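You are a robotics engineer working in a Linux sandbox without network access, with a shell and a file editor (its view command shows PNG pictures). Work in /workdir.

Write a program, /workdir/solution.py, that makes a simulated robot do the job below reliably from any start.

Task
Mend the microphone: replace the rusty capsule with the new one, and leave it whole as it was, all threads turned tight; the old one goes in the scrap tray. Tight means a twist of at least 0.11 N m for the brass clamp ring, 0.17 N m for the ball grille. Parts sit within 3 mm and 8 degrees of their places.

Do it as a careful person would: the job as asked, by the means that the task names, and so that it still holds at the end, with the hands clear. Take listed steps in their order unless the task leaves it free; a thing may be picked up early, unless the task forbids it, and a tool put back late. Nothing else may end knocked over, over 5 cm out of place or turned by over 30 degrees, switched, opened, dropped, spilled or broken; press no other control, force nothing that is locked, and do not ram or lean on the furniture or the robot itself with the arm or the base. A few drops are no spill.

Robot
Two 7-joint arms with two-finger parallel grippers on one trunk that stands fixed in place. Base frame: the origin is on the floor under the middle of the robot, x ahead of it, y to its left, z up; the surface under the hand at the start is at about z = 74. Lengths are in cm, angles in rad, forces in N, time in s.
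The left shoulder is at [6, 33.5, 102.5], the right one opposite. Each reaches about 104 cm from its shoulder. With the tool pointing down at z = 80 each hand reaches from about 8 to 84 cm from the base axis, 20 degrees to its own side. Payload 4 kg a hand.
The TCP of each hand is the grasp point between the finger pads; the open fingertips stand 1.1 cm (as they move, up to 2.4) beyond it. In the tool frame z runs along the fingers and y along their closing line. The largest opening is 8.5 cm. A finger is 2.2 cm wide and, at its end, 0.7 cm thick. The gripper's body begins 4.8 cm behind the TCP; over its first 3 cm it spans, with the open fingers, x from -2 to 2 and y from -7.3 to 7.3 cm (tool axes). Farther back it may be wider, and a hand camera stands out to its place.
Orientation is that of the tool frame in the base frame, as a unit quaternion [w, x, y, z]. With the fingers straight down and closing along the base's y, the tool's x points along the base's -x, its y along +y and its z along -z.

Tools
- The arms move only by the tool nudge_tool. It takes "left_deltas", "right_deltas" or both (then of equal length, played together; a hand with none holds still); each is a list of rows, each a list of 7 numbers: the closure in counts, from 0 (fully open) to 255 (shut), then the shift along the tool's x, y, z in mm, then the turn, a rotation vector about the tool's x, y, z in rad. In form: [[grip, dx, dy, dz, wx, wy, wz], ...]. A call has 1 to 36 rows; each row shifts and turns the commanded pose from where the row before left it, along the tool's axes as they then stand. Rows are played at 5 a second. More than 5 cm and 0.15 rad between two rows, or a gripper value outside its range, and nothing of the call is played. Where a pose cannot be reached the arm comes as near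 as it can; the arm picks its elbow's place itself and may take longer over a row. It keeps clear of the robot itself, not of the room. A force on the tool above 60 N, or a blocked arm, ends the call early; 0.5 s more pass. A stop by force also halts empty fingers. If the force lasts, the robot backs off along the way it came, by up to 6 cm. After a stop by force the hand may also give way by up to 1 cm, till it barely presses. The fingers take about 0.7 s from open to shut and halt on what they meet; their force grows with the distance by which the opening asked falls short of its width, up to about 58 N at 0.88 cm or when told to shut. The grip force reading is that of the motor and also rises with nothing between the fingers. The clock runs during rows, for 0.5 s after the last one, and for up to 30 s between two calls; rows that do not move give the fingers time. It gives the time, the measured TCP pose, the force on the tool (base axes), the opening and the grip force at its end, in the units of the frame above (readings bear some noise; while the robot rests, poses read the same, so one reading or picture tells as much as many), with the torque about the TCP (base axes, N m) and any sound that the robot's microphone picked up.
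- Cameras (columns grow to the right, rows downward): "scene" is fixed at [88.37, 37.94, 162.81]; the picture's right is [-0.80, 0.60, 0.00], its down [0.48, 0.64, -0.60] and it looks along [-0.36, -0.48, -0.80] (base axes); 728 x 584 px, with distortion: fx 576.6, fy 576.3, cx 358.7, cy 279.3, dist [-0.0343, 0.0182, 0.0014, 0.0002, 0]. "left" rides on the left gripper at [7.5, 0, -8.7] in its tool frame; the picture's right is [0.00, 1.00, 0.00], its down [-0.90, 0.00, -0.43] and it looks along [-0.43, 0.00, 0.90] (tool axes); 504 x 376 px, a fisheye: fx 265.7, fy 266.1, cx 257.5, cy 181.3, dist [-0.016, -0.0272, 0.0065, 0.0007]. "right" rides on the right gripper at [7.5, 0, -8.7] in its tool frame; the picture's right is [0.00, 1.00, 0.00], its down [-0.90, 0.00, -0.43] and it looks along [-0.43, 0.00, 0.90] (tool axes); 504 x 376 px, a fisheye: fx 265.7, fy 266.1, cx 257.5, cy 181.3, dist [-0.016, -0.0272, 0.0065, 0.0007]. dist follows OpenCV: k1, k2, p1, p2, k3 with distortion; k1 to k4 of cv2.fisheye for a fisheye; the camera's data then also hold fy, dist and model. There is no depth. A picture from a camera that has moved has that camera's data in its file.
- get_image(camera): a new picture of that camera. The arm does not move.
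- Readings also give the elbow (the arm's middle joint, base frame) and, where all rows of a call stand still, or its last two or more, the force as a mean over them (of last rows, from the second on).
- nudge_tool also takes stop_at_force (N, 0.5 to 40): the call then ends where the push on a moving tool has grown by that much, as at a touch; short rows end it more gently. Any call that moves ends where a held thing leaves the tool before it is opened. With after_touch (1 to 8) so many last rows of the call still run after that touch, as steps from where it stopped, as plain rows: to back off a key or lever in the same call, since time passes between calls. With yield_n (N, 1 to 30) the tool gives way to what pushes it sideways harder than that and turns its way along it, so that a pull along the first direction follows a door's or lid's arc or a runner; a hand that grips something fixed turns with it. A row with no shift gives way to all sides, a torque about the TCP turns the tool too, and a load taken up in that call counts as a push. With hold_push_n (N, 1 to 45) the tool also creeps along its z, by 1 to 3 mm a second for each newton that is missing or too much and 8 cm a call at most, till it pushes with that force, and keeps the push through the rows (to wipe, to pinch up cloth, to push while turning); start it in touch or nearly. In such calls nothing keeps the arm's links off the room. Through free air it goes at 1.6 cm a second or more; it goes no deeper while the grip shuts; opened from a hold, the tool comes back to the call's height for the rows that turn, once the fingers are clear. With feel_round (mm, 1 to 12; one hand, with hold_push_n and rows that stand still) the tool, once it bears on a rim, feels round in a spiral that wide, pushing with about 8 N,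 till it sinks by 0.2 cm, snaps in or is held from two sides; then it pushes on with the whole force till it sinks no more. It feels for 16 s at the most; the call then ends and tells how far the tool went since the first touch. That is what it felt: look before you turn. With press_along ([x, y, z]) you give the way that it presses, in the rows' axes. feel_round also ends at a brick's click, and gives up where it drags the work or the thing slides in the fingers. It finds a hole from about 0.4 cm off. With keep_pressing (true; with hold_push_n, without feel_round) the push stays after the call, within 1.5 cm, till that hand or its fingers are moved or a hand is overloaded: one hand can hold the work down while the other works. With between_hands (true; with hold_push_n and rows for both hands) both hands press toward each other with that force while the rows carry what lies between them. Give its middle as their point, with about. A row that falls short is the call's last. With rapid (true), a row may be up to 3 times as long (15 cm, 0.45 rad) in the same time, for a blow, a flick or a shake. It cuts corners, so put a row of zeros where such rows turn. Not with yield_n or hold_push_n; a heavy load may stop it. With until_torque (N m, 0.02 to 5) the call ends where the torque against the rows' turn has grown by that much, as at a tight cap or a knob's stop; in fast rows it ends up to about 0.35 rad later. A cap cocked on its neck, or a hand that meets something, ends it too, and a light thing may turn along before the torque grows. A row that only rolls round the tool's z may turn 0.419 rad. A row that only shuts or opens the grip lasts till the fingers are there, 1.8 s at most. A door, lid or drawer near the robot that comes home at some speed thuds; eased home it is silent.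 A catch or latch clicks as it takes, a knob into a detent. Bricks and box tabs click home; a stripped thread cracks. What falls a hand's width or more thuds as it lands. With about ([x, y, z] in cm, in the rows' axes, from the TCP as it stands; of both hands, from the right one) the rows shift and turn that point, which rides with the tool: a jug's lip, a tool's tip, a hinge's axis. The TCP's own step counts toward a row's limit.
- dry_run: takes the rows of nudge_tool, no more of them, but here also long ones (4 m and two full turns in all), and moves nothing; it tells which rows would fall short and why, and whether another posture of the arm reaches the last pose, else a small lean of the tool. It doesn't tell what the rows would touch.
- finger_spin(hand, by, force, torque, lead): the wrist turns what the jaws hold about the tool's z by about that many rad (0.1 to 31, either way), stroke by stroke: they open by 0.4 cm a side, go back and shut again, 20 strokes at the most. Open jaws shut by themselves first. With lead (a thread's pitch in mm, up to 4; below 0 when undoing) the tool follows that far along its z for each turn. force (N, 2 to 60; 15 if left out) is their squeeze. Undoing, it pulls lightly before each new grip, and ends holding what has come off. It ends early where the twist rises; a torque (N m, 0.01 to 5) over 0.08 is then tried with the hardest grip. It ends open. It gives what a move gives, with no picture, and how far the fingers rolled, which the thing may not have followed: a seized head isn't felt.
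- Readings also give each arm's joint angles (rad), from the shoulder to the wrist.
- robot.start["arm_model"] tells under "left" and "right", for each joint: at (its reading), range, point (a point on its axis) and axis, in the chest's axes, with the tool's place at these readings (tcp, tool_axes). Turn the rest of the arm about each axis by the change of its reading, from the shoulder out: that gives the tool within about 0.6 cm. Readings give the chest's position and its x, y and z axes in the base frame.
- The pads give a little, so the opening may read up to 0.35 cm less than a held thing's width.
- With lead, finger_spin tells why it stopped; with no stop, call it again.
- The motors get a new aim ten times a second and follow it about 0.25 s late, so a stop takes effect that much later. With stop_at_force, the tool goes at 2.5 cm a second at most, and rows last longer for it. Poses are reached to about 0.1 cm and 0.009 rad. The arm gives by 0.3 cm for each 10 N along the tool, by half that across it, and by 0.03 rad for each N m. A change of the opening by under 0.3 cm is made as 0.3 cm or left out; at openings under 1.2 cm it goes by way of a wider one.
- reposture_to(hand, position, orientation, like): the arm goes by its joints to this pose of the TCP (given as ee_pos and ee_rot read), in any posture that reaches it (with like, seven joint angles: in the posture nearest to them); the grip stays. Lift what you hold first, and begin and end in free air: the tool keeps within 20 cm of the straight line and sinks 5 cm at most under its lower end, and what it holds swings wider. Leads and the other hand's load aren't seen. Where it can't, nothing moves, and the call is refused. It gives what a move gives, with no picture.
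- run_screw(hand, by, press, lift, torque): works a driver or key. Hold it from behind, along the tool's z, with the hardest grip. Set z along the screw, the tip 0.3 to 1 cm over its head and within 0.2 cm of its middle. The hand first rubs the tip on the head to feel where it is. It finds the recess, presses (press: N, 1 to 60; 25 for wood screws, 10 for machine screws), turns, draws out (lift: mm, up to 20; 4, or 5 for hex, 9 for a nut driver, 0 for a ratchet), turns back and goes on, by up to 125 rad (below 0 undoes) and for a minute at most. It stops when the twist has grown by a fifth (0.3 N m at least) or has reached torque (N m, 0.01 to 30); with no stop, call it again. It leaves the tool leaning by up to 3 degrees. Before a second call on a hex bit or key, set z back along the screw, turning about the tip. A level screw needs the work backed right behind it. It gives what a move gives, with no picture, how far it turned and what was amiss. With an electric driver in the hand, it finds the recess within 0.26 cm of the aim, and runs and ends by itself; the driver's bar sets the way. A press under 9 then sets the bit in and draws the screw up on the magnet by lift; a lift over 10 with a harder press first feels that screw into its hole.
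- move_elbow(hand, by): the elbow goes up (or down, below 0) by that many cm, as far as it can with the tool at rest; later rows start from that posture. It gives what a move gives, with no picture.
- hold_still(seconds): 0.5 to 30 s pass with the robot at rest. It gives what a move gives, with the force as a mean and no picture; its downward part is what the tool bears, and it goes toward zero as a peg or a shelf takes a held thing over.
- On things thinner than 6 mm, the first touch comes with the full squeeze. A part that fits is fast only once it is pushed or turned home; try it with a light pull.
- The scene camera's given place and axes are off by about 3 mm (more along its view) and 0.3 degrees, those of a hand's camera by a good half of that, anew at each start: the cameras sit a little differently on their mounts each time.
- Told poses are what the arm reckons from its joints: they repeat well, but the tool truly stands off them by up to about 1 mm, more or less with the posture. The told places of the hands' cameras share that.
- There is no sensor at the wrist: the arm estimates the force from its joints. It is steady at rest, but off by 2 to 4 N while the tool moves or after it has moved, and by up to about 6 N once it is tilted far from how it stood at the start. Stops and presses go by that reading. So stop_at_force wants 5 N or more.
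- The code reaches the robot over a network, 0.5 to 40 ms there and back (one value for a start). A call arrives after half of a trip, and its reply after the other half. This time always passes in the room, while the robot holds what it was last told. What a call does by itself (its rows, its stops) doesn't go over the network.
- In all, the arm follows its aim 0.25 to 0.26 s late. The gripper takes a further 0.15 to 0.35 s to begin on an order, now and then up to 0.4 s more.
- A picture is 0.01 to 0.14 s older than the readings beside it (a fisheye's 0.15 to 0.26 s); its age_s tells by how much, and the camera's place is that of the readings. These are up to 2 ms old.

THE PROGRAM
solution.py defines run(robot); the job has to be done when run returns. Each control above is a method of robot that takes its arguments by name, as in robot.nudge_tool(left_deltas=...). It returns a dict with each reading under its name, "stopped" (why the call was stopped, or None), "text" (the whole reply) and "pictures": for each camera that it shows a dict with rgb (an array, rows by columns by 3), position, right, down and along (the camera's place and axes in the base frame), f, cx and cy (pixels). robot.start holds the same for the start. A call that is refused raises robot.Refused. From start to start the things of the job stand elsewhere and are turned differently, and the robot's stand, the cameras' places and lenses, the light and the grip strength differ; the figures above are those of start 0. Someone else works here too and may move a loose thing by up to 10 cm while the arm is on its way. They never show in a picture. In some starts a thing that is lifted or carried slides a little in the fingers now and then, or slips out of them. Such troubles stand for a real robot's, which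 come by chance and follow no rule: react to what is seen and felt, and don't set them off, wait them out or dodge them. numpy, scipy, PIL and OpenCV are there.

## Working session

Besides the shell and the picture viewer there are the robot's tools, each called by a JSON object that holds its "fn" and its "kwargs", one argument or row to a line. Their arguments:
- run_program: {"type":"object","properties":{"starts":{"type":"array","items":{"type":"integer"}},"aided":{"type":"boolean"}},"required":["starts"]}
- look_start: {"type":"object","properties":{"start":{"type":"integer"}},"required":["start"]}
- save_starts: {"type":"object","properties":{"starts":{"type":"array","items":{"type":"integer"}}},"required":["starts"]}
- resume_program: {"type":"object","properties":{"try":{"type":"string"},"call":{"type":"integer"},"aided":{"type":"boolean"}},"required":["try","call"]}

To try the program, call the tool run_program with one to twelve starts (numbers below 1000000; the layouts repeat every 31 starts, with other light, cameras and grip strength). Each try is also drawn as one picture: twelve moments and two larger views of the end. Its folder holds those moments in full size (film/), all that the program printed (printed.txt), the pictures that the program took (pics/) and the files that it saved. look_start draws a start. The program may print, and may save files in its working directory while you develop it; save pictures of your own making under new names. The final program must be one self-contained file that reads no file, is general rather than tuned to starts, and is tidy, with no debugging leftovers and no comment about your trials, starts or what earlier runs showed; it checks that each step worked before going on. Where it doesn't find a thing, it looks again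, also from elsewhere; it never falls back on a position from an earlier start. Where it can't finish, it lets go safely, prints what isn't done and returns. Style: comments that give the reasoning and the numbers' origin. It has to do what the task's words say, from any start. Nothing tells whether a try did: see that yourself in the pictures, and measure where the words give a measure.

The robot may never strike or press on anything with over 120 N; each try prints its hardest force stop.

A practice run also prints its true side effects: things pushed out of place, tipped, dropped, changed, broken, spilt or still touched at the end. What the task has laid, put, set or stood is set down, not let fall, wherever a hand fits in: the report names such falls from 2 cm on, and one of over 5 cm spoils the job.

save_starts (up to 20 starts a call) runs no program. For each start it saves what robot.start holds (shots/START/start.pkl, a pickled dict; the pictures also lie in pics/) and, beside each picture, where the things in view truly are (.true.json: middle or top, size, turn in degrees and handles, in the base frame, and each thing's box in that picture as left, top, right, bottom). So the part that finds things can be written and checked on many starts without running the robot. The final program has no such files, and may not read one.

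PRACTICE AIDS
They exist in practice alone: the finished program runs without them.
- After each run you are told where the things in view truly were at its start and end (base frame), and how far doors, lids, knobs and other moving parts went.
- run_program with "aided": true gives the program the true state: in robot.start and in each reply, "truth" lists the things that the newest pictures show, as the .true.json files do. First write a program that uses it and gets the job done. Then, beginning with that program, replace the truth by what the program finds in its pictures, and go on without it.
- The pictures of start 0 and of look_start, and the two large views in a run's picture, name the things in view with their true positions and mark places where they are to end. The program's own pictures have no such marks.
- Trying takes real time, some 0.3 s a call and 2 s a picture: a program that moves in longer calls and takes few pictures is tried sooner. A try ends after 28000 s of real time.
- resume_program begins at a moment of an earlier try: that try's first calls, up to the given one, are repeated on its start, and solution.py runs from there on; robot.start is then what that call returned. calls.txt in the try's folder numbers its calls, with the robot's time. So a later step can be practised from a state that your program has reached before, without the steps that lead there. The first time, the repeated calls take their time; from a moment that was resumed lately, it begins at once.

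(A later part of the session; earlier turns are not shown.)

```bash
cd /workdir; cut -c1-260 runs/019_start0/log.txt
```

```text
start N[55.9,-19.2,76.7]y54t0 G[59.0,-4.0,89.7]y90t0 L[33.9,-12.4,87.3]y89t0 H[59.0,-4.0,82.0]y90t0 T[57.3,21.6,75.2]y82t0
     fit find_stand [59.5 -3.5] -> [58.9  -4.06] q=0.88
     fit find_stand [58.  -4.5] -> [58.83 -4.11] q=0.89
     fit find_stand [57.75 -3.75] -> [58.56 -4.23] q=0.68
#1 t=3.6 survey L p=[44.98,42.0,115.01] j7=1.77 f=[-0.2,-1.0,0.5] tz=0.1 w=8.52 ff=0.1
#2 t=10.5 survey R p=[61.86,-12.12,110.0] j7=-0.38 f=[1.0,1.7,1.3] tz=-0.01 w=8.52 ff=0.1 Lz=115.03 Lfz=1.3 Ltz=0.11
#3 t=12.0 survey/overview/travel R p=[61.87,-12.11,103.04] j7=-0.39 f=[1.1,0.2,0.9] tz=-0.02 w=8.52 ff=0.0 Lz=115.01 Lfz=1.2 Ltz=0.08
#4 PIC right survey/overview/look N[55.9,-19.2,76.7]y54t0 G[59.0,-4.0,89.7]y90t0 H[59.0,-4.0,82.0]y90t0 S[59.0,-4.0,76.8]y90t0 B[55.9,-19.2,74.9]y54t0 L[33.9,-12.4,87.3]y89t0 T[57.3,21.6,75.2]y82t0
     fit find_stand [59.25 -4.  ] -> [58.92 -3.63] q=0.83
     fit find_box [ 55.38 -18.5 ] -> [ 55.52 -19.07] q=0.71
     fit find_box [ 40.5 -64.5] -> [ 40.71 -67.49] q=0.28
     fit find_box [57.08 22.49] -> [57.3  22.15] q=0.51
#5 t=14.2 calibrate/travel R p=[58.9,-3.69,93.46] j7=-0.54 f=[1.1,0.7,-0.5] tz=-0.07 w=8.52 ff=0.1 Lz=115.01 Lfz=1.0 Ltz=0.1
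#6 PIC right calibrate/look N[55.9,-19.2,76.7]y54t0 G[59.0,-4.0,89.7]y90t0 H[59.0,-4.0,82.0]y90t0 S[59.0,-4.0,76.8]y90t0 B[55.9,-19.2,74.9]y54t0 L[33.9,-12.4,87.3]y89t0 T[57.3,21.6,75.2]y82t0
#7 t=17.8 calibrate R p=[58.94,-3.7,93.56] j7=2.18 f=[-2.3,-0.7,-0.4] tz=0.0 w=8.52 ff=0.1 Lz=115.03 Lfz=1.0 Ltz=0.11
#8 PIC right calibrate/look N[55.9,-19.2,76.7]y54t0 G[59.0,-4.0,89.7]y90t0 H[59.0,-4.0,82.0]y90t0 S[59.0,-4.0,76.8]y90t0 B[55.9,-19.2,74.9]y54t0 L[33.9,-12.4,87.3]y89t0 T[57.3,21.6,75.2]y82t0
#9 t=21.9 take_handle L p=[58.95,4.91,83.33] j7=2.63 f=[-0.1,-0.9,1.0] tz=0.1 w=8.52 ff=0.0
#10 PIC right take_handle/look N[55.9,-19.2,76.7]y54t0 G[59.0,-4.0,89.7]y90t0 H[59.0,-4.0,82.0]y90t0 S[59.0,-4.0,76.8]y90t0 T[57.3,21.6,75.2]y82t0 B[55.9,-19.2,74.9]y54t0 L[33.9,-12.4,87.3]y89t0
#11 t=23.5 take_handle L p=[58.99,-4.06,83.33] j7=2.67 f=[0.9,-0.4,1.2] tz=-0.06 w=8.52 ff=0.1
#12 t=25.0 take_handle L p=[58.96,-4.08,83.35] j7=2.67 f=[0.5,-0.5,1.1] tz=-0.04 w=3.84 ff=0.1
#13 t=26.3 take_handle L p=[58.96,-4.07,83.36] j7=2.67 f=[0.3,0.0,1.6] tz=0.04 w=3.17 ff=57.5
#14 t=27.0 take_handle L p=[58.98,-4.07,83.36] j7=2.66 f=[-0.5,1.0,7.4] tz=0.04 w=3.17 ff=57.2
#15 PIC right take_handle/look N[55.9,-19.2,76.7]y54t0 G[59.0,-4.0,89.7]y90t0 H[59.0,-4.0,82.0]y90t0 S[59.0,-4.0,76.8]y90t0 B[55.9,-19.2,74.9]y54t0 L[33.9,-12.4,87.3]y89t0 T[57.3,21.6,75.2]y82t0
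#16 t=30.4 unscrew:grille/travel R p=[58.99,-4.01,95.54] j7=-0.02 f=[-2.2,3.6,-0.2] tz=0.3 w=8.52 ff=0.1 Lz=83.36 Lfz=7.7 Ltz=-0.07
#17 t=31.1 unscrew:grille R p=[58.97,-3.99,94.06] j7=-0.01 f=[-0.6,0.7,0.5] tz=0.1 w=8.52 ff=0.1 Lz=83.36 Lfz=7.7 Ltz=-0.07
#18 PIC right unscrew:grille/look N[55.9,-19.2,76.7]y54t0 G[59.0,-4.0,89.7]y90t0 H[59.0,-4.0,82.0]y90t0 S[59.0,-4.0,76.8]y90t0 B[55.9,-19.2,74.9]y54t0 L[33.9,-12.4,87.3]y89t0 T[57.3,21.6,75.2]y82t0
#19 PIC left unscrew:grille N[55.9,-19.2,76.7]y54t0 G[59.0,-4.0,89.7]y90t0 H[59.0,-4.0,82.0]y90t0 S[59.0,-4.0,76.8]y90t0 B[55.9,-19.2,74.9]y54t0 L[33.9,-12.4,87.3]y89t0 T[57.3,21.6,75.2]y82t0
#20 t=34.0 unscrew:grille R p=[58.98,-4.07,94.1] j7=2.17 f=[-0.6,0.4,-0.1] tz=0.1 w=8.52 ff=0.1 Lz=83.36 Lfz=7.8 Ltz=-0.05
#21 PIC right unscrew:grille/look N[55.9,-19.2,76.7]y54t0 G[59.0,-4.0,89.7]y90t0 H[59.0,-4.0,82.0]y90t0 S[59.0,-4.0,76.8]y90t0 B[55.9,-19.2,74.9]y54t0 L[33.9,-12.4,87.3]y89t0 T[57.3,21.6,75.2]y82t0
#22 t=39.0 unscrew:grille/straddle:grille/travel R p=[59.01,-4.05,95.57] j7=-1.41 f=[3.1,1.0,1.0] tz=-0.05 w=7.12 ff=0.1 Lz=83.36 Lfz=7.5 Ltz=0.03
#23 t=40.3 unscrew:grille/straddle:grille R p=[58.98,-4.05,90.14] j7=-1.37 f=[-0.9,-0.6,0.4] tz=0.05 w=7.12 ff=0.3 Lz=83.36 Lfz=7.5 Ltz=0.03
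#24 t=42.4 unscrew:grille R p=[58.96,-4.05,90.12] j7=-2.71 f=[-1.1,2.2,1.1] tz=0.04 w=7.12 ff=0.0 Lz=83.36 Lfz=8.1 Ltz=0.0
#25 t=43.7 unscrew:grille R p=[58.95,-4.02,90.16] j7=-2.71 f=[-1.4,2.1,1.5] tz=0.06 w=5.28 ff=28.5 Lz=83.34 Lfz=7.8 Ltz=0.0
#26 t=49.1 unscrew:grille R p=[58.99,-4.06,90.29] j7=1.78 f=[-1.6,2.9,-7.4] tz=0.01 w=5.08 ff=23.2 Lz=83.34 Lfz=6.2 Ltz=-0.07
#27 t=51.0 unscrew:grille R p=[58.98,-4.05,90.32] j7=1.78 f=[-1.9,2.1,-1.3] tz=0.03 w=6.31 ff=0.1 Lz=83.34 Lfz=6.4 Ltz=-0.14
#28 t=55.4 unscrew:grille R p=[58.98,-4.04,90.35] j7=-1.88 f=[1.2,0.4,-0.6] tz=-0.05 w=6.31 ff=0.1 Lz=83.34 Lfz=6.0 Ltz=-0.13
#29 t=56.7 unscrew:grille R p=[58.97,-4.02,90.35] j7=-1.88 f=[-0.8,1.5,2.7] tz=0.12 w=5.21 ff=26.0 Lz=83.34 Lfz=6.2 Ltz=-0.24
#30 t=61.4 unscrew:grille R p=[58.96,-4.04,90.46] j7=1.89 f=[-1.9,2.6,-4.8] tz=0.05 w=5.16 ff=23.7 Lz=83.35 Lfz=8.0 Ltz=0.06
#31 t=62.3 unscrew:grille/comes_free R p=[58.93,-4.07,90.48] j7=1.90 f=[-0.5,3.3,-10.0] tz=0.04 w=5.16 ff=23.8 Lz=83.36 Lfz=7.8 Ltz=0.07
#32 t=63.0 unscrew:grille/comes_free R p=[58.96,-4.04,90.47] j7=1.90 f=[-2.4,1.9,-4.9] tz=0.06 w=5.16 ff=23.5 Lz=83.35 Lfz=7.3 Ltz=0.05
#33 t=64.5 unscrew:grille R p=[58.96,-4.07,90.49] j7=1.90 f=[-0.2,2.3,0.1] tz=0.03 w=6.31 ff=0.0 Lz=83.35 Lfz=8.0 Ltz=-0.06
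#34 t=69.1 unscrew:grille R p=[59.01,-4.04,90.46] j7=-1.89 f=[1.9,0.7,1.7] tz=0.1 w=6.31 ff=0.0 Lz=83.35 Lfz=8.1 Ltz=-0.25
#35 t=70.2 unscrew:grille R p=[58.97,-4.01,90.5] j7=-1.89 f=[-0.7,-0.2,3.1] tz=0.12 w=5.12 ff=22.8 Lz=83.35 Lfz=8.4 Ltz=-0.2
#36 t=74.9 unscrew:grille R p=[59.01,-4.02,90.63] j7=1.86 f=[-0.3,1.2,-5.5] tz=0.12 w=5.12 ff=23.2 Lz=83.35 Lfz=6.1 Ltz=-0.15
#37 t=75.8 unscrew:grille/comes_free R p=[58.98,-4.02,90.72] j7=1.86 f=[2.2,2.2,-12.6] tz=0.09 w=5.12 ff=22.5 Lz=83.44 Lfz=8.3 Ltz=-0.19
#38 t=76.5 unscrew:grille/comes_free R p=[59.01,-4.01,90.6] j7=1.86 f=[0.5,1.0,-7.0] tz=0.12 w=5.12 ff=22.1 Lz=83.36 Lfz=7.3 Ltz=-0.29
#39 t=78.5 unscrew:grille R p=[59.01,-4.0,90.63] j7=1.86 f=[0.3,0.5,-0.5] tz=0.11 w=6.31 ff=0.0 Lz=83.36 Lfz=6.8 Ltz=-0.29
#40 t=83.0 unscrew:grille R p=[59.01,-4.02,90.6] j7=-1.92 f=[1.7,1.2,-1.4] tz=0.11 w=6.31 ff=0.0 Lz=83.36 Lfz=6.4 Ltz=-0.26
#41 t=84.1 unscrew:grille R p=[58.98,-3.98,90.73] j7=-1.92 f=[1.2,1.4,0.5] tz=0.03 w=5.12 ff=23.1 Lz=83.35 Lfz=6.8 Ltz=-0.23
#42 t=88.9 unscrew:grille R p=[59.01,-4.06,90.98] j7=1.88 f=[1.0,1.6,-0.4] tz=0.05 w=5.12 ff=23.6 Lz=83.35 Lfz=6.9 Ltz=-0.26
#43 t=89.8 unscrew:grille/comes_free R p=[58.98,-4.1,91.29] j7=1.88 f=[0.0,0.0,-1.6] tz=-0.02 w=5.12 ff=23.2 Lz=83.35 Lfz=7.3 Ltz=-0.27
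#44 t=91.3 unscrew:grille/lift_off:grille R p=[59.02,-4.01,96.29] j7=1.93 f=[-0.4,1.6,0.2] tz=-0.05 w=5.12 ff=23.3 Lz=83.35 Lfz=7.4 Ltz=-0.27
#45 t=95.8 park:grille/travel R p=[67.0,-15.6,84.8] j7=-0.03 f=[-1.4,1.1,-0.7] tz=0.11 w=5.12 ff=23.4 Lz=83.35 Lfz=7.3 Ltz=-0.27
#46 PIC right park:grille/look N[55.9,-19.2,76.7]y54t0 G[67.1,-15.7,84.0]y-31t0 H[59.0,-4.0,82.0]y91t0 S[59.0,-4.0,76.8]y90t0 B[55.9,-19.2,74.9]y54t0 L[33.9,-12.4,87.3]y89t0 T[57.3,21.6,75.2]y82t0
#47 t=96.7 park:grille R p=[66.98,-15.59,79.26] j7=0.00 f=[1.3,1.6,1.7] tz=-0.01 w=5.12 ff=23.2 Lz=83.35 Lfz=7.6 Ltz=-0.34
#48 t=98.8 park:grille R p=[66.92,-15.62,77.7] j7=0.01 f=[-1.4,1.0,0.3] tz=0.03 w=5.12 ff=23.2 Lz=83.35 Lfz=2.2 Ltz=-0.34 STOP stopped in row 8 (right hand): the force on the tool changed by as muc
#49 t=100.1 park:grille R p=[66.92,-15.62,77.7] j7=0.01 f=[-1.2,1.4,-0.1] tz=0.03 w=7.12 ff=0.0 Lz=83.35 Lfz=2.0 Ltz=-0.35
#50 t=102.8 take_off:filter/travel R p=[58.93,-4.02,95.51] j7=-0.27 f=[0.7,1.7,1.0] tz=-0.02 w=8.52 ff=0.0 Lz=83.35 Lfz=1.9 Ltz=-0.35
#51 t=103.5 take_off:filter R p=[58.99,-4.02,93.94] j7=-0.26 f=[0.4,1.2,-0.9] tz=-0.01 w=8.52 ff=0.0 Lz=83.35 Lfz=2.0 Ltz=-0.34
#52 PIC right take_off:filter/look F[59.0,-4.1,90.4]y92t0 N[55.9,-19.2,76.7]y54t0 R[59.0,-4.0,88.3]y91t0 G[67.0,-15.7,76.9]y-31t0 H[59.0,-4.0,82.0]y91t0 S[59.0,-4.0,76.8]y90t0 B[55.9,-19.2,74.9]y54t0 L[33.9,-12.4,87.3]y89t0 T[57.3,21.6,75.2]y82t0
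#53 PIC left take_off:filter F[59.0,-4.1,90.4]y92t0 N[55.9,-19.2,76.7]y54t0 R[59.0,-4.0,88.3]y91t0 G[67.0,-15.7,76.9]y-31t0 H[59.0,-4.0,82.0]y91t0 S[59.0,-4.0,76.8]y90t0 B[55.9,-19.2,74.9]y54t0 L[33.9,-12.4,87.3]y89t0 T[57.3,21.6,75.2]y82t0
#54 t=106.7 take_off:filter R p=[59.05,-4.04,94.03] j7=2.19 f=[0.2,0.5,-1.5] tz=-0.05 w=8.52 ff=0.0 Lz=83.35 Lfz=2.0 Ltz=-0.32
#55 PIC right take_off:filter/look F[59.0,-4.1,90.4]y92t0 N[55.9,-19.2,76.7]y54t0 R[59.0,-4.0,88.3]y91t0 G[67.0,-15.7,76.9]y-31t0 H[59.0,-4.0,82.0]y91t0 S[59.0,-4.0,76.8]y90t0 B[55.9,-19.2,74.9]y54t0 L[33.9,-12.4,87.3]y89t0 T[57.3,21.6,75.2]y82t0
#56 t=110.2 take_off:filter/straddle:filter/travel R p=[59.01,-4.01,95.49] j7=-0.04 f=[-1.0,1.0,0.8] tz=0.13 w=5.24 ff=0.1 Lz=83.35 Lfz=2.2 Ltz=-0.32
#57 t=111.3 take_off:filter/straddle:filter R p=[58.99,-4.03,91.68] j7=-0.01 f=[-0.3,1.8,0.8] tz=0.12 w=5.24 ff=0.2 Lz=83.35 Lfz=2.2 Ltz=-0.33
#58 t=113.2 take_off:filter R p=[58.99,-4.03,91.69] j7=-0.01 f=[0.0,0.7,0.9] tz=0.11 w=3.17 ff=22.1 Lz=83.35 Lfz=2.2 Ltz=-0.33
#59 t=114.5 take_off:filter/lift_off:filter R p=[59.03,-4.05,95.39] j7=-0.04 f=[0.4,1.0,0.0] tz=0.03 w=3.17 ff=21.6 Lz=83.35 Lfz=1.9 Ltz=-0.34
#60 t=117.0 park:filter/travel R p=[63.25,-23.35,83.72] j7=0.43 f=[-1.6,2.3,1.0] tz=0.1 w=3.17 ff=22.2 Lz=83.35 Lfz=2.0 Ltz=-0.34
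#61 PIC right park:filter/look F[63.2,-23.4,82.4]y92t0 N[55.9,-19.2,76.7]y54t0 R[59.0,-4.0,88.3]y91t0 G[67.0,-15.7,76.9]y-31t0 H[59.0,-4.0,82.0]y91t0 S[59.0,-4.0,76.8]y90t0 B[55.9,-19.2,74.9]y54t0 L[33.9,-12.4,87.3]y89t0 T[57.3,21.6,75.2]y82t0
#62 t=117.9 park:filter R p=[63.25,-23.37,78.23] j7=0.45 f=[0.1,0.7,-0.4] tz=0.07 w=3.17 ff=22.3 Lz=83.35 Lfz=1.6 Ltz=-0.27
#63 t=120.0 park:filter R p=[63.18,-23.34,76.67] j7=0.47 f=[-0.4,-0.1,1.8] tz=0.17 w=3.17 ff=21.9 Lz=83.35 Lfz=2.0 Ltz=-0.25 STOP stopped in row 8 (right hand): the force on the tool changed by as muc
#64 t=121.3 park:filter R p=[63.18,-23.34,76.67] j7=0.47 f=[-0.5,-0.2,1.5] tz=0.16 w=5.12 ff=0.1 Lz=83.35 Lfz=2.0 Ltz=-0.26
#65 t=124.2 unscrew:ring/travel R p=[58.98,-3.98,95.46] j7=-0.04 f=[0.8,2.2,2.0] tz=-0.01 w=8.52 ff=0.1 Lz=83.35 Lfz=1.7 Ltz=-0.21
#66 t=124.9 unscrew:ring R p=[58.97,-4.01,94.0] j7=-0.03 f=[0.8,-0.2,1.2] tz=0.16 w=8.52 ff=0.1 Lz=83.35 Lfz=1.8 Ltz=-0.21
#67 PIC right unscrew:ring/look F[63.2,-23.4,75.4]y92t0 N[55.9,-19.2,76.7]y54t0 R[59.0,-4.0,88.3]y91t0 G[67.0,-15.7,76.9]y-31t0 O[59.0,-4.0,89.3]y91t0 H[59.0,-4.0,82.0]y91t0 S[59.0,-4.0,76.8]y90t0 B[55.9,-19.2,74.9]y54t0 L[33.9,-12.4,87.3]y89t0 T[57.3,21.6,75.
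#68 PIC left unscrew:ring F[63.2,-23.4,75.4]y92t0 N[55.9,-19.2,76.7]y54t0 R[59.0,-4.0,88.3]y91t0 G[67.0,-15.7,76.9]y-31t0 O[59.0,-4.0,89.3]y91t0 H[59.0,-4.0,82.0]y91t0 S[59.0,-4.0,76.8]y90t0 B[55.9,-19.2,74.9]y54t0 L[33.9,-12.4,87.3]y89t0 T[57.3,21.6,75.2]y82t
#69 t=127.8 unscrew:ring R p=[59.03,-4.08,93.97] j7=2.15 f=[0.8,1.3,0.4] tz=0.18 w=8.52 ff=0.0 Lz=83.35 Lfz=1.8 Ltz=-0.22
#70 PIC right unscrew:ring/look F[63.2,-23.4,75.4]y92t0 N[55.9,-19.2,76.7]y54t0 R[59.0,-4.0,88.3]y91t0 G[67.0,-15.7,76.9]y-31t0 O[59.0,-4.0,89.3]y91t0 H[59.0,-4.0,82.0]y91t0 S[59.0,-4.0,76.8]y90t0 B[55.9,-19.2,74.9]y54t0 L[33.9,-12.4,87.3]y89t0 T[57.3,21.6,75.
#71 t=134.1 unscrew:ring/straddle:ring/travel R p=[59.01,-4.05,95.43] j7=-2.73 f=[1.1,1.5,-1.0] tz=0.06 w=5.12 ff=0.0 Lz=83.35 Lfz=1.2 Ltz=-0.15
#72 t=135.5 unscrew:ring/straddle:ring R p=[58.97,-4.08,90.09] j7=-2.69 f=[0.1,0.0,0.1] tz=0.3 w=5.12 ff=0.0 Lz=83.35 Lfz=1.2 Ltz=-0.16
#73 t=136.2 unscrew:ring R p=[58.98,-4.07,90.18] j7=-2.85 f=[0.9,-0.5,3.2] tz=0.08 w=5.12 ff=0.0 Lz=83.35 Lfz=1.2 Ltz=-0.15
#74 t=138.0 unscrew:ring R p=[58.96,-4.02,90.13] j7=-2.85 f=[-0.1,0.1,2.4] tz=0.12 w=3.17 ff=28.1 Lz=83.35 Lfz=1.2 Ltz=-0.15
#75 t=143.5 unscrew:ring R p=[59.01,-4.03,90.3] j7=1.78 f=[0.1,2.5,-3.9] tz=0.22 w=3.17 ff=27.7 Lz=83.4 Lfz=4.7 Ltz=-0.09
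#76 t=145.4 unscrew:ring R p=[59.0,-4.02,90.27] j7=1.78 f=[1.4,0.7,1.3] tz=0.15 w=4.37 ff=0.1 Lz=83.35 Lfz=1.7 Ltz=-0.08
#77 t=150.0 unscrew:ring R p=[59.01,-3.99,90.33] j7=-1.88 f=[0.9,0.8,0.9] tz=0.02 w=4.37 ff=0.1 Lz=83.35 Lfz=1.8 Ltz=0.0
#78 t=151.1 unscrew:ring R p=[59.01,-3.98,90.31] j7=-1.88 f=[-1.5,1.8,-0.8] tz=0.06 w=3.17 ff=27.8 Lz=83.35 Lfz=1.7 Ltz=-0.08
#79 t=155.7 unscrew:ring R p=[59.01,-4.09,90.42] j7=1.86 f=[-1.9,2.0,-3.0] tz=0.25 w=3.17 ff=28.1 Lz=83.36 Lfz=3.7 Ltz=-0.21
#80 t=156.6 unscrew:ring/comes_free R p=[58.98,-4.07,90.67] j7=1.87 f=[0.0,1.7,-6.1] tz=0.2 w=3.17 ff=27.7 Lz=83.61 Lfz=6.3 Ltz=-0.21
#81 t=157.3 unscrew:ring/comes_free R p=[59.0,-4.04,90.48] j7=1.86 f=[-1.5,1.8,-4.8] tz=0.13 w=3.17 ff=27.8 Lz=83.38 Lfz=4.3 Ltz=-0.33
#82 t=159.2 unscrew:ring R p=[59.0,-4.01,90.43] j7=1.86 f=[-1.7,1.3,0.3] tz=0.13 w=4.28 ff=0.0 Lz=83.32 Lfz=2.0 Ltz=-0.2
#83 t=163.6 unscrew:ring R p=[58.96,-4.0,90.51] j7=-1.84 f=[1.3,-0.4,0.9] tz=-0.02 w=4.28 ff=0.1 Lz=83.32 Lfz=1.3 Ltz=-0.28
#84 t=164.9 unscrew:ring R p=[58.97,-4.03,90.49] j7=-1.84 f=[0.6,1.5,-0.3] tz=-0.06 w=3.17 ff=28.3 Lz=83.32 Lfz=1.6 Ltz=-0.33
#85 t=169.4 unscrew:ring R p=[59.0,-4.04,90.76] j7=1.89 f=[-1.6,0.7,-0.6] tz=0.05 w=3.17 ff=28.1 Lz=83.32 Lfz=3.4 Ltz=-0.24
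#86 t=170.3 unscrew:ring/comes_free R p=[59.0,-4.05,91.09] j7=1.90 f=[-0.8,0.3,0.1] tz=0.08 w=3.17 ff=28.3 Lz=83.32 Lfz=2.9 Ltz=-0.26
#87 t=171.9 unscrew:ring/lift_off:ring R p=[58.91,-4.0,95.45] j7=1.93 f=[0.9,1.1,-0.5] tz=-0.15 w=3.17 ff=27.7 Lz=83.32 Lfz=3.1 Ltz=-0.26
#88 t=176.9 park:ring/travel R p=[73.75,-20.84,83.95] j7=-0.04 f=[0.5,2.0,1.2] tz=-0.08 w=3.17 ff=28.1 Lz=83.32 Lfz=2.1 Ltz=-0.3
#89 PIC right park:ring/look F[63.2,-23.4,75.4]y92t0 N[55.9,-19.2,76.7]y54t0 R[73.8,-20.9,81.9]y75t1 G[67.0,-15.7,76.9]y-31t0 O[59.0,-4.1,89.3]y91t0 H[59.0,-4.0,82.0]y91t0 S[59.0,-4.0,76.8]y90t0 B[55.9,-19.2,74.9]y54t0 L[33.9,-12.4,87.3]y89t0 T[57.3,21.6,75.2]
#90 t=177.8 park:ring R p=[73.68,-20.81,78.24] j7=-0.03 f=[0.7,1.4,0.8] tz=-0.02 w=3.17 ff=27.8 Lz=83.32 Lfz=1.8 Ltz=-0.26
#91 t=180.0 park:ring R p=[73.69,-20.8,76.7] j7=-0.03 f=[-0.9,1.2,1.6] tz=0.22 w=3.17 ff=27.7 Lz=83.32 Lfz=1.9 Ltz=-0.23 STOP stopped in row 8 (right hand): the force on the tool changed by as muc
#92 t=181.1 park:ring R p=[73.69,-20.8,76.7] j7=-0.03 f=[-0.7,1.1,1.4] tz=0.22 w=5.08 ff=0.0 Lz=83.32 Lfz=1.9 Ltz=-0.22
#93 t=184.3 pull_capsule/travel R p=[58.95,-4.04,95.54] j7=-0.33 f=[1.7,1.4,1.2] tz=0.08 w=8.52 ff=0.0 Lz=83.31 Lfz=1.5 Ltz=-0.25
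#94 t=185.1 pull_capsule R p=[59.01,-4.05,94.0] j7=-0.32 f=[0.3,2.9,-1.3] tz=0.13 w=8.52 ff=0.0 Lz=83.32 Lfz=1.6 Ltz=-0.25
#95 PIC right pull_capsule/look F[63.2,-23.4,75.4]y92t0 N[55.9,-19.2,76.7]y54t0 R[73.8,-20.8,74.7]y74t0 G[67.0,-15.7,76.9]y-31t0 O[59.0,-4.1,89.3]y91t0 H[59.0,-4.0,82.0]y91t0 S[59.0,-4.0,76.8]y90t0 B[55.9,-19.2,74.9]y54t0 L[33.9,-12.4,87.3]y89t0 T[57.3,21.6,75
#96 PIC left pull_capsule F[63.2,-23.4,75.4]y92t0 N[55.9,-19.2,76.7]y54t0 R[73.8,-20.8,74.7]y74t0 G[67.0,-15.7,76.9]y-31t0 O[59.0,-4.1,89.3]y91t0 H[59.0,-4.0,82.0]y91t0 S[59.0,-4.0,76.8]y90t0 B[55.9,-19.2,74.9]y54t0 L[33.9,-12.4,87.3]y89t0 T[57.3,21.6,75.2]y82
#97 t=188.3 pull_capsule R p=[59.04,-4.06,94.04] j7=2.21 f=[1.6,-1.1,-1.5] tz=0.08 w=8.52 ff=0.1 Lz=83.32 Lfz=1.5 Ltz=-0.3
#98 PIC right pull_capsule/look F[63.2,-23.4,75.4]y92t0 N[55.9,-19.2,76.7]y54t0 R[73.8,-20.8,74.7]y74t0 G[67.0,-15.7,76.9]y-31t0 O[59.0,-4.0,89.3]y91t0 H[59.0,-4.0,82.0]y91t0 S[59.0,-4.0,76.8]y90t0 B[55.9,-19.2,74.9]y54t0 L[33.9,-12.4,87.3]y89t0 T[57.3,21.6,75
#99 t=191.8 pull_capsule/straddle:capsule/travel R p=[58.97,-4.03,95.48] j7=-0.06 f=[0.0,1.1,0.5] tz=0.06 w=3.96 ff=0.0 Lz=83.31 Lfz=1.1 Ltz=-0.33
#100 t=192.9 pull_capsule/straddle:capsule R p=[58.96,-4.02,91.34] j7=-0.02 f=[-1.7,-0.3,2.1] tz=0.33 w=3.96 ff=0.1 Lz=83.31 Lfz=1.2 Ltz=-0.34
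#101 t=194.4 pull_capsule R p=[58.96,-4.02,91.36] j7=-0.02 f=[-1.2,-0.1,1.8] tz=0.32 w=1.96 ff=57.7 Lz=83.31 Lfz=1.2 Ltz=-0.32
#102 t=195.3 pull_capsule/both R p=[58.96,-4.03,91.36] j7=-0.02 f=[-0.5,-0.3,-3.1] tz=0.31 w=1.96 ff=57.5 L p=[58.99,-4.11,83.31] j7=2.67 f=[1.2,-0.8,5.0] tz=-0.31 w=3.17 ff=57.5
#103 t=196.2 pull_capsule/both R p=[58.96,-4.04,91.45] j7=-0.02 f=[0.3,0.2,-9.5] tz=0.27 w=1.96 ff=58.1 L p=[59.03,-4.11,83.43] j7=2.68 f=[0.5,-0.1,10.2] tz=-0.29 w=3.17 ff=57.5
#104 t=197.2 pull_capsule/both R p=[58.97,-4.07,91.51] j7=-0.02 f=[0.3,0.2,-12.5] tz=0.28 w=1.96 ff=57.6 L p=[59.04,-4.13,83.5] j7=2.67 f=[-0.7,0.8,13.2] tz=-0.23 w=3.17 ff=57.6
#105 t=198.8 pull_capsule/both R p=[58.97,-4.03,92.27] j7=-0.03 f=[1.2,0.0,0.2] tz=0.05 w=1.96 ff=57.9 L p=[59.03,-4.05,83.29] j7=2.67 f=[-1.0,2.4,12.6] tz=-0.12 w=3.17 ff=57.5 {heard: pop}
#106 t=200.1 pull_capsule/both R p=[58.98,-4.04,92.71] j7=-0.03 f=[0.2,0.9,-0.9] tz=-0.02 w=1.96 ff=57.7 L p=[59.03,-4.09,83.29] j7=2.67 f=[1.2,-0.5,2.5] tz=-0.11 w=3.17 ff=57.4
#107 t=201.6 pull_capsule/lift_off:capsule R p=[59.01,-4.03,96.34] j7=-0.07 f=[-1.4,1.2,0.2] tz=0.18 w=1.96 ff=57.4 Lz=83.29 Lfz=2.0 Ltz=-0.12
#108 t=202.3 release_handle L p=[59.06,-4.06,83.75] j7=2.67 f=[1.6,-0.3,-0.6] tz=-0.17 w=3.17 ff=58.1
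#109 t=203.6 release_handle L p=[58.98,-4.02,83.8] j7=2.67 f=[0.7,-0.6,2.7] tz=-0.08 w=8.52 ff=0.0
#110 t=208.6 release_handle L p=[44.88,42.2,115.04] j7=1.78 f=[0.6,-0.2,1.3] tz=0.15 w=8.52 ff=0.1
#111 t=211.8 scrap R p=[57.39,22.14,91.92] j7=-0.52 f=[0.1,1.2,-0.6] tz=-0.02 w=1.96 ff=57.9 Lz=115.04 Lfz=1.3 Ltz=0.15
#112 PIC right scrap/look N[55.9,-19.2,76.7]y54t0 R[73.8,-20.8,74.7]y74t0 G[67.0,-15.7,76.9]y-31t0 O[57.8,22.5,89.9]y92t14 T[57.3,21.6,75.2]y82t0 H[59.0,-4.0,82.0]y91t0 S[59.0,-4.0,76.8]y90t0 L[33.9,-12.4,87.3]y89t0 B[55.9,-19.2,74.9]y54t0
     fit find_box [56.99 22.  ] -> [57.22 21.94] q=0.76
#113 t=213.2 scrap R p=[56.82,21.45,79.64] j7=-0.48 f=[-0.3,0.5,-0.9] tz=0.08 w=1.96 ff=57.5 Lz=115.05 Lfz=1.3 Ltz=0.13
#114 t=215.2 scrap R p=[56.9,21.41,78.27] j7=-0.47 f=[1.2,1.6,1.1] tz=0.12 w=1.96 ff=57.1 Lz=115.04 Lfz=1.3 Ltz=0.12 STOP stopped in row 8 (right hand): the force on the tool changed by as muc
#115 t=216.6 scrap R p=[56.9,21.41,78.26] j7=-0.47 f=[1.4,1.5,0.8] tz=0.12 w=3.55 ff=0.0 Lz=115.04 Lfz=1.3 Ltz=0.12
#116 t=218.2 scrap R p=[57.37,22.16,92.06] j7=-0.52 f=[0.2,2.0,1.6] tz=-0.01 w=3.6 ff=0.1 Lz=115.04 Lfz=1.9 Ltz=0.07
#117 PIC right scrap/look N[55.9,-19.2,76.7]y54t0 R[73.8,-20.8,74.7]y74t0 G[67.0,-15.7,76.9]y-31t0 O[57.4,21.9,76.2]y92t0 T[57.4,21.7,75.2]y82t0 H[59.0,-4.0,82.0]y91t0 S[59.0,-4.0,76.8]y90t0 L[33.9,-12.4,87.3]y89t0 B[55.9,-19.2,74.9]y54t0
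#118 t=220.6 scrap R p=[59.0,-3.98,99.09] j7=-0.10 f=[-0.6,0.9,0.8] tz=-0.03 w=3.55 ff=0.0 Lz=115.04 Lfz=1.6 Ltz=-0.02
#119 t=222.9 travel R p=[58.97,-4.0,91.51] j7=-0.04 f=[-1.0,1.0,0.6] tz=0.1 w=8.52 ff=0.0 Lz=115.04 Lfz=1.3 Ltz=0.05
#120 t=227.0 take_handle L p=[58.87,4.85,83.65] j7=2.62 f=[2.4,0.5,0.8] tz=-0.27 w=8.52 ff=0.0
#121 PIC right take_handle/look F[63.2,-23.4,75.4]y92t0 N[55.9,-19.2,76.7]y54t0 R[73.8,-20.8,74.7]y74t0 G[67.0,-15.7,76.9]y-31t0 O[57.4,21.9,76.2]y92t0 H[59.0,-4.0,82.0]y91t0 S[59.0,-4.0,76.8]y90t0 T[57.4,21.7,75.2]y82t0 B[55.9,-19.2,74.9]y54t0 L[33.9,-12.4,87
#122 t=228.5 take_handle L p=[58.83,-4.17,83.77] j7=2.66 f=[1.2,-0.1,2.8] tz=-0.14 w=8.52 ff=0.2
#123 t=230.1 take_handle L p=[58.81,-4.17,83.76] j7=2.66 f=[1.0,-0.4,2.3] tz=-0.12 w=3.84 ff=0.0
#124 t=231.3 take_handle L p=[58.86,-4.14,83.77] j7=2.66 f=[3.4,0.0,2.3] tz=-0.21 w=3.19 ff=58.0
#125 t=232.1 take_handle L p=[58.86,-4.16,83.77] j7=2.66 f=[2.0,1.0,8.2] tz=-0.22 w=3.19 ff=57.5
#126 PIC right take_handle/look F[63.2,-23.4,75.4]y92t0 N[55.9,-19.2,76.7]y54t0 R[73.8,-20.8,74.7]y74t0 G[67.0,-15.7,76.9]y-31t0 O[57.4,21.9,76.2]y92t0 H[58.9,-4.0,82.0]y91t1 S[59.0,-4.0,76.8]y90t0 B[55.9,-19.2,74.9]y54t0 L[33.9,-12.4,87.3]y89t0 T[57.4,21.7,75
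#127 t=232.8 take_handle L p=[58.86,-4.16,83.78] j7=2.66 f=[2.2,0.8,8.1] tz=-0.21 w=3.19 ff=57.3
#128 PIC right take_handle/look F[63.2,-23.4,75.4]y92t0 N[55.9,-19.2,76.7]y54t0 R[73.8,-20.8,74.7]y74t0 G[67.0,-15.7,76.9]y-31t0 O[57.4,21.9,76.2]y92t0 H[58.9,-4.0,82.0]y91t1 S[59.0,-4.0,76.8]y90t0 B[55.9,-19.2,74.9]y54t0 L[33.9,-12.4,87.3]y89t0 T[57.4,21.7,75
#129 t=233.5 take_handle L p=[58.86,-4.16,83.78] j7=2.65 f=[1.3,0.5,9.6] tz=-0.2 w=3.19 ff=58.0
#130 PIC right take_handle/look F[63.2,-23.4,75.4]y92t0 N[55.9,-19.2,76.7]y54t0 R[73.8,-20.8,74.7]y74t0 G[67.0,-15.7,76.9]y-31t0 O[57.4,21.9,76.2]y92t0 H[58.9,-4.0,82.0]y91t1 S[59.0,-4.0,76.8]y90t0 B[55.9,-19.2,74.9]y54t0 L[33.9,-12.4,87.3]y89t0 T[57.4,21.7,75
#131 t=234.3 take_handle L p=[58.88,-4.21,83.78] j7=2.65 f=[0.3,1.6,9.7] tz=-0.22 w=3.19 ff=57.5
#132 t=236.9 fetch:capsule/travel R p=[55.38,-19.11,87.96] j7=0.35 f=[0.1,0.5,0.8] tz=0.13 w=8.52 ff=0.0 Lz=83.79 Lfz=10.3 Ltz=-0.2
#133 PIC right fetch:capsule/look F[63.2,-23.4,75.4]y92t0 N[55.9,-19.2,76.7]y54t0 R[73.8,-20.8,74.7]y74t0 G[67.0,-15.7,76.9]y-31t0 O[57.4,21.9,76.2]y92t0 H[58.9,-4.1,82.0]y91t1 S[59.0,-4.0,76.8]y90t0 B[55.9,-19.2,74.9]y54t0 L[33.9,-12.4,87.3]y89t0 T[57.4,21.7,
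```

View /workdir/runs/019_start0/film.png

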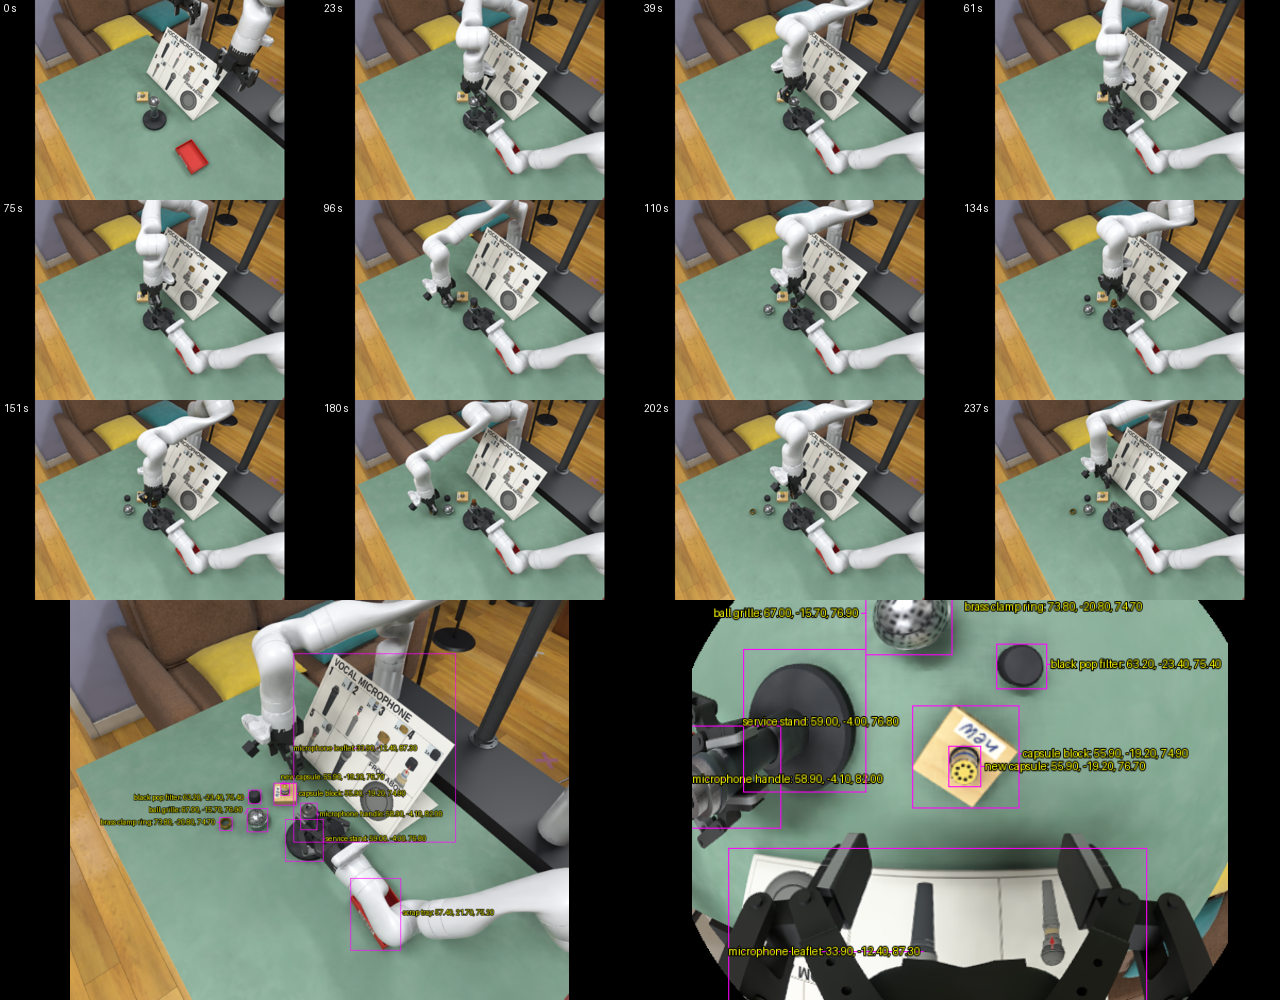

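```bash
cd /workdir && cat > solution.py <<'EOF'
import time
def run(robot):
    t=time.time()
    r=robot.hold_still(seconds=10); print('from',time.strftime('%X',time.gmtime(t)),'took',time.time()-t)
EOF
nproc
```

```text
2
```

{"fn": "run_program", "kwargs": {
  "starts": [0,1,2,3,4,5,6,7],
  "aided": true
}}

```text
start 0: the program ran to its end; ended at 11 s after 1 calls; force stops 0; side effects: none; picture: runs/020_start0/film.png
truly, at the start (base frame, cm): new capsule middle [55.9, -19.2, 76.7], turned 54.0 degrees; ball grille middle [59.0, -4.0, 89.7], turned 90.0 degrees; scrap tray top [57.3, 21.6, 74.4], turned 82.0 degrees; microphone leaflet middle [33.9, -12.4, 87.3], turned 89.0 degrees; microphone handle middle [59.0, -4.0, 82.0], turned 90.0 degrees; scrap tray middle [57.3, 21.6, 75.2], turned 82.0 degrees
truly, at the end (base frame, cm): new capsule middle [55.9, -19.2, 76.7], turned 54.0 degrees; ball grille middle [59.0, -4.0, 89.7], turned 90.0 degrees; scrap tray top [57.3, 21.6, 74.4], turned 82.0 degrees; microphone leaflet middle [33.9, -12.4, 87.3], turned 89.0 degrees; microphone handle middle [59.0, -4.0, 82.0], turned 90.0 degrees; scrap tray middle [57.3, 21.6, 75.2], turned 82.0 degrees
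from 20:36:07 took 45.06931161880493

start 1: the program ran to its end; ended at 11 s after 1 calls; force stops 0; side effects: none; picture: runs/020_start1/film.png
truly, at the start (base frame, cm): new capsule middle [66.9, -14.6, 76.7], turned 75.0 degrees; ball grille middle [64.0, 1.0, 89.7], turned 90.0 degrees; scrap tray top [68.7, 19.5, 74.4], turned 114.0 degrees; microphone leaflet middle [38.0, -1.3, 87.3], turned 93.0 degrees; microphone handle middle [64.0, 1.0, 82.0], turned 90.0 degrees
truly, at the end (base frame, cm): new capsule middle [66.9, -14.6, 76.7], turned 75.0 degrees; ball grille middle [64.0, 1.0, 89.7], turned 90.0 degrees; scrap tray top [68.7, 19.5, 74.4], turned 114.0 degrees; microphone leaflet middle [38.0, -1.3, 87.3], turned 93.0 degrees; microphone handle middle [64.0, 1.0, 82.0], turned 90.0 degrees
from 20:36:09 took 49.93240714073181

start 2: the program ran to its end; ended at 11 s after 1 calls; force stops 0; side effects: none; picture: runs/020_start2/film.png
truly, at the start (base frame, cm): new capsule middle [63.0, -11.1, 76.7], turned 62.0 degrees; ball grille middle [64.0, 1.0, 89.7], turned 90.0 degrees; scrap tray top [68.8, 22.2, 74.4], turned 70.0 degrees; microphone leaflet middle [42.8, -0.8, 87.3], turned 101.0 degrees; microphone handle middle [64.0, 1.0, 82.0], turned 90.0 degrees
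truly, at the end (base frame, cm): new capsule middle [63.0, -11.1, 76.7], turned 62.0 degrees; ball grille middle [64.0, 1.0, 89.7], turned 90.0 degrees; scrap tray top [68.8, 22.2, 74.4], turned 70.0 degrees; microphone leaflet middle [42.8, -0.8, 87.3], turned 101.0 degrees; microphone handle middle [64.0, 1.0, 82.0], turned 90.0 degrees
from 20:37:54 took 28.123769521713257

start 3: the program ran to its end; ended at 11 s after 1 calls; force stops 0; side effects: none; picture: runs/020_start3/film.png
truly, at the start (base frame, cm): new capsule middle [62.2, -28.2, 76.7], turned 71.0 degrees; ball grille middle [59.0, -9.0, 89.7], turned 90.0 degrees; scrap tray top [61.9, 16.6, 74.4], turned 68.0 degrees; microphone leaflet middle [38.3, -4.9, 87.3], turned 85.0 degrees; microphone handle middle [59.0, -9.0, 82.0], turned 90.0 degrees; scrap tray middle [61.9, 16.6, 75.2], turned 68.0 degrees; service stand middle [59.0, -9.0, 76.8], turned 90.0 degrees; capsule block middle [62.2, -28.2, 74.9], turned 71.0 degrees
truly, at the end (base frame, cm): new capsule middle [62.2, -28.2, 76.7], turned 71.0 degrees; ball grille middle [59.0, -9.0, 89.7], turned 90.0 degrees; scrap tray top [61.9, 16.6, 74.4], turned 68.0 degrees; microphone leaflet middle [38.3, -4.9, 87.3], turned 85.0 degrees; microphone handle middle [59.0, -9.0, 82.0], turned 90.0 degrees; scrap tray middle [61.9, 16.6, 75.2], turned 68.0 degrees; service stand middle [59.0, -9.0, 76.8], turned 90.0 degrees; capsule block middle [62.2, -28.2, 74.9], turned 71.0 degrees
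from 20:36:06 took 48.50809049606323

start 4: the program ran to its end; ended at 11 s after 1 calls; force stops 0; side effects: none; picture: runs/020_start4/film.png
truly, at the start (base frame, cm): new capsule middle [64.3, -20.7, 76.7], turned 94.0 degrees; ball grille middle [59.0, -4.0, 89.7], turned 90.0 degrees; scrap tray top [64.3, 17.6, 74.4], turned 109.0 degrees; microphone handle middle [59.0, -4.0, 82.0], turned 90.0 degrees; microphone leaflet middle [36.2, -12.0, 87.3], turned 80.0 degrees; scrap tray middle [64.3, 17.6, 75.2], turned 109.0 degrees; service stand middle [59.0, -4.0, 76.8], turned 90.0 degrees
truly, at the end (base frame, cm): new capsule middle [64.3, -20.7, 76.7], turned 94.0 degrees; ball grille middle [59.0, -4.0, 89.7], turned 90.0 degrees; scrap tray top [64.3, 17.6, 74.4], turned 109.0 degrees; microphone handle middle [59.0, -4.0, 82.0], turned 90.0 degrees; microphone leaflet middle [36.2, -12.0, 87.3], turned 80.0 degrees; scrap tray middle [64.3, 17.6, 75.2], turned 109.0 degrees; service stand middle [59.0, -4.0, 76.8], turned 90.0 degrees
from 20:37:59 took 29.96752619743347

start 5: the program ran to its end; ended at 11 s after 1 calls; force stops 0; side effects: none; picture: runs/020_start5/film.png
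truly, at the start (base frame, cm): new capsule middle [63.8, -24.1, 76.7], turned 100.0 degrees; ball grille middle [59.0, -9.0, 89.7], turned 90.0 degrees; scrap tray top [59.5, 13.1, 74.4], turned 98.0 degrees; microphone leaflet middle [36.9, -10.4, 87.3], turned 97.0 degrees; microphone handle middle [59.0, -9.0, 82.0], turned 90.0 degrees
truly, at the end (base frame, cm): new capsule middle [63.8, -24.1, 76.7], turned 100.0 degrees; ball grille middle [59.0, -9.0, 89.7], turned 90.0 degrees; scrap tray top [59.5, 13.1, 74.4], turned 98.0 degrees; microphone leaflet middle [36.9, -10.4, 87.3], turned 97.0 degrees; microphone handle middle [59.0, -9.0, 82.0], turned 90.0 degrees
from 20:37:58 took 28.46689009666443

start 6: the program ran to its end; ended at 11 s after 1 calls; force stops 0; side effects: none; picture: runs/020_start6/film.png
truly, at the start (base frame, cm): new capsule middle [61.8, -24.3, 76.7], turned 61.0 degrees; ball grille middle [59.0, -9.0, 89.7], turned 90.0 degrees; scrap tray top [62.1, 11.8, 74.4], turned 76.0 degrees; microphone leaflet middle [36.5, -5.1, 87.3], turned 79.0 degrees; microphone handle middle [59.0, -9.0, 82.0], turned 90.0 degrees; scrap tray middle [62.1, 11.8, 75.2], turned 76.0 degrees; capsule block middle [61.8, -24.3, 74.9], turned 61.0 degrees; service stand middle [59.0, -9.0, 76.8], turned 90.0 degrees
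truly, at the end (base frame, cm): new capsule middle [61.8, -24.3, 76.7], turned 61.0 degrees; ball grille middle [59.0, -9.0, 89.7], turned 90.0 degrees; scrap tray top [62.1, 11.8, 74.4], turned 76.0 degrees; microphone leaflet middle [36.5, -5.1, 87.3], turned 79.0 degrees; microphone handle middle [59.0, -9.0, 82.0], turned 90.0 degrees; scrap tray middle [62.1, 11.8, 75.2], turned 76.0 degrees; capsule block middle [61.8, -24.3, 74.9], turned 61.0 degrees; service stand middle [59.0, -9.0, 76.8], turned 90.0 degrees
from 20:36:00 took 46.587090492248535

start 7: the program ran to its end; ended at 11 s after 1 calls; force stops 0; side effects: none; picture: runs/020_start7/film.png
truly, at the start (base frame, cm): new capsule middle [59.9, -22.9, 76.7], turned 110.0 degrees; ball grille middle [59.0, -9.0, 89.7], turned 90.0 degrees; scrap tray top [59.7, 14.5, 74.4], turned 102.0 degrees; microphone leaflet middle [39.0, -11.8, 87.3], turned 90.0 degrees; microphone handle middle [59.0, -9.0, 82.0], turned 90.0 degrees; scrap tray middle [59.7, 14.5, 75.2], turned 102.0 degrees; service stand middle [59.0, -9.0, 76.8], turned 90.0 degrees; capsule block middle [59.9, -22.9, 74.9], turned 110.0 degrees
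truly, at the end (base frame, cm): new capsule middle [59.9, -22.9, 76.7], turned 110.0 degrees; ball grille middle [59.0, -9.0, 89.7], turned 90.0 degrees; scrap tray top [59.7, 14.5, 74.4], turned 102.0 degrees; microphone leaflet middle [39.0, -11.8, 87.3], turned 90.0 degrees; microphone handle middle [59.0, -9.0, 82.0], turned 90.0 degrees; scrap tray middle [59.7, 14.5, 75.2], turned 102.0 degrees; service stand middle [59.0, -9.0, 76.8], turned 90.0 degrees; capsule block middle [59.9, -22.9, 74.9], turned 110.0 degrees
from 20:37:45 took 29.045339584350586
```

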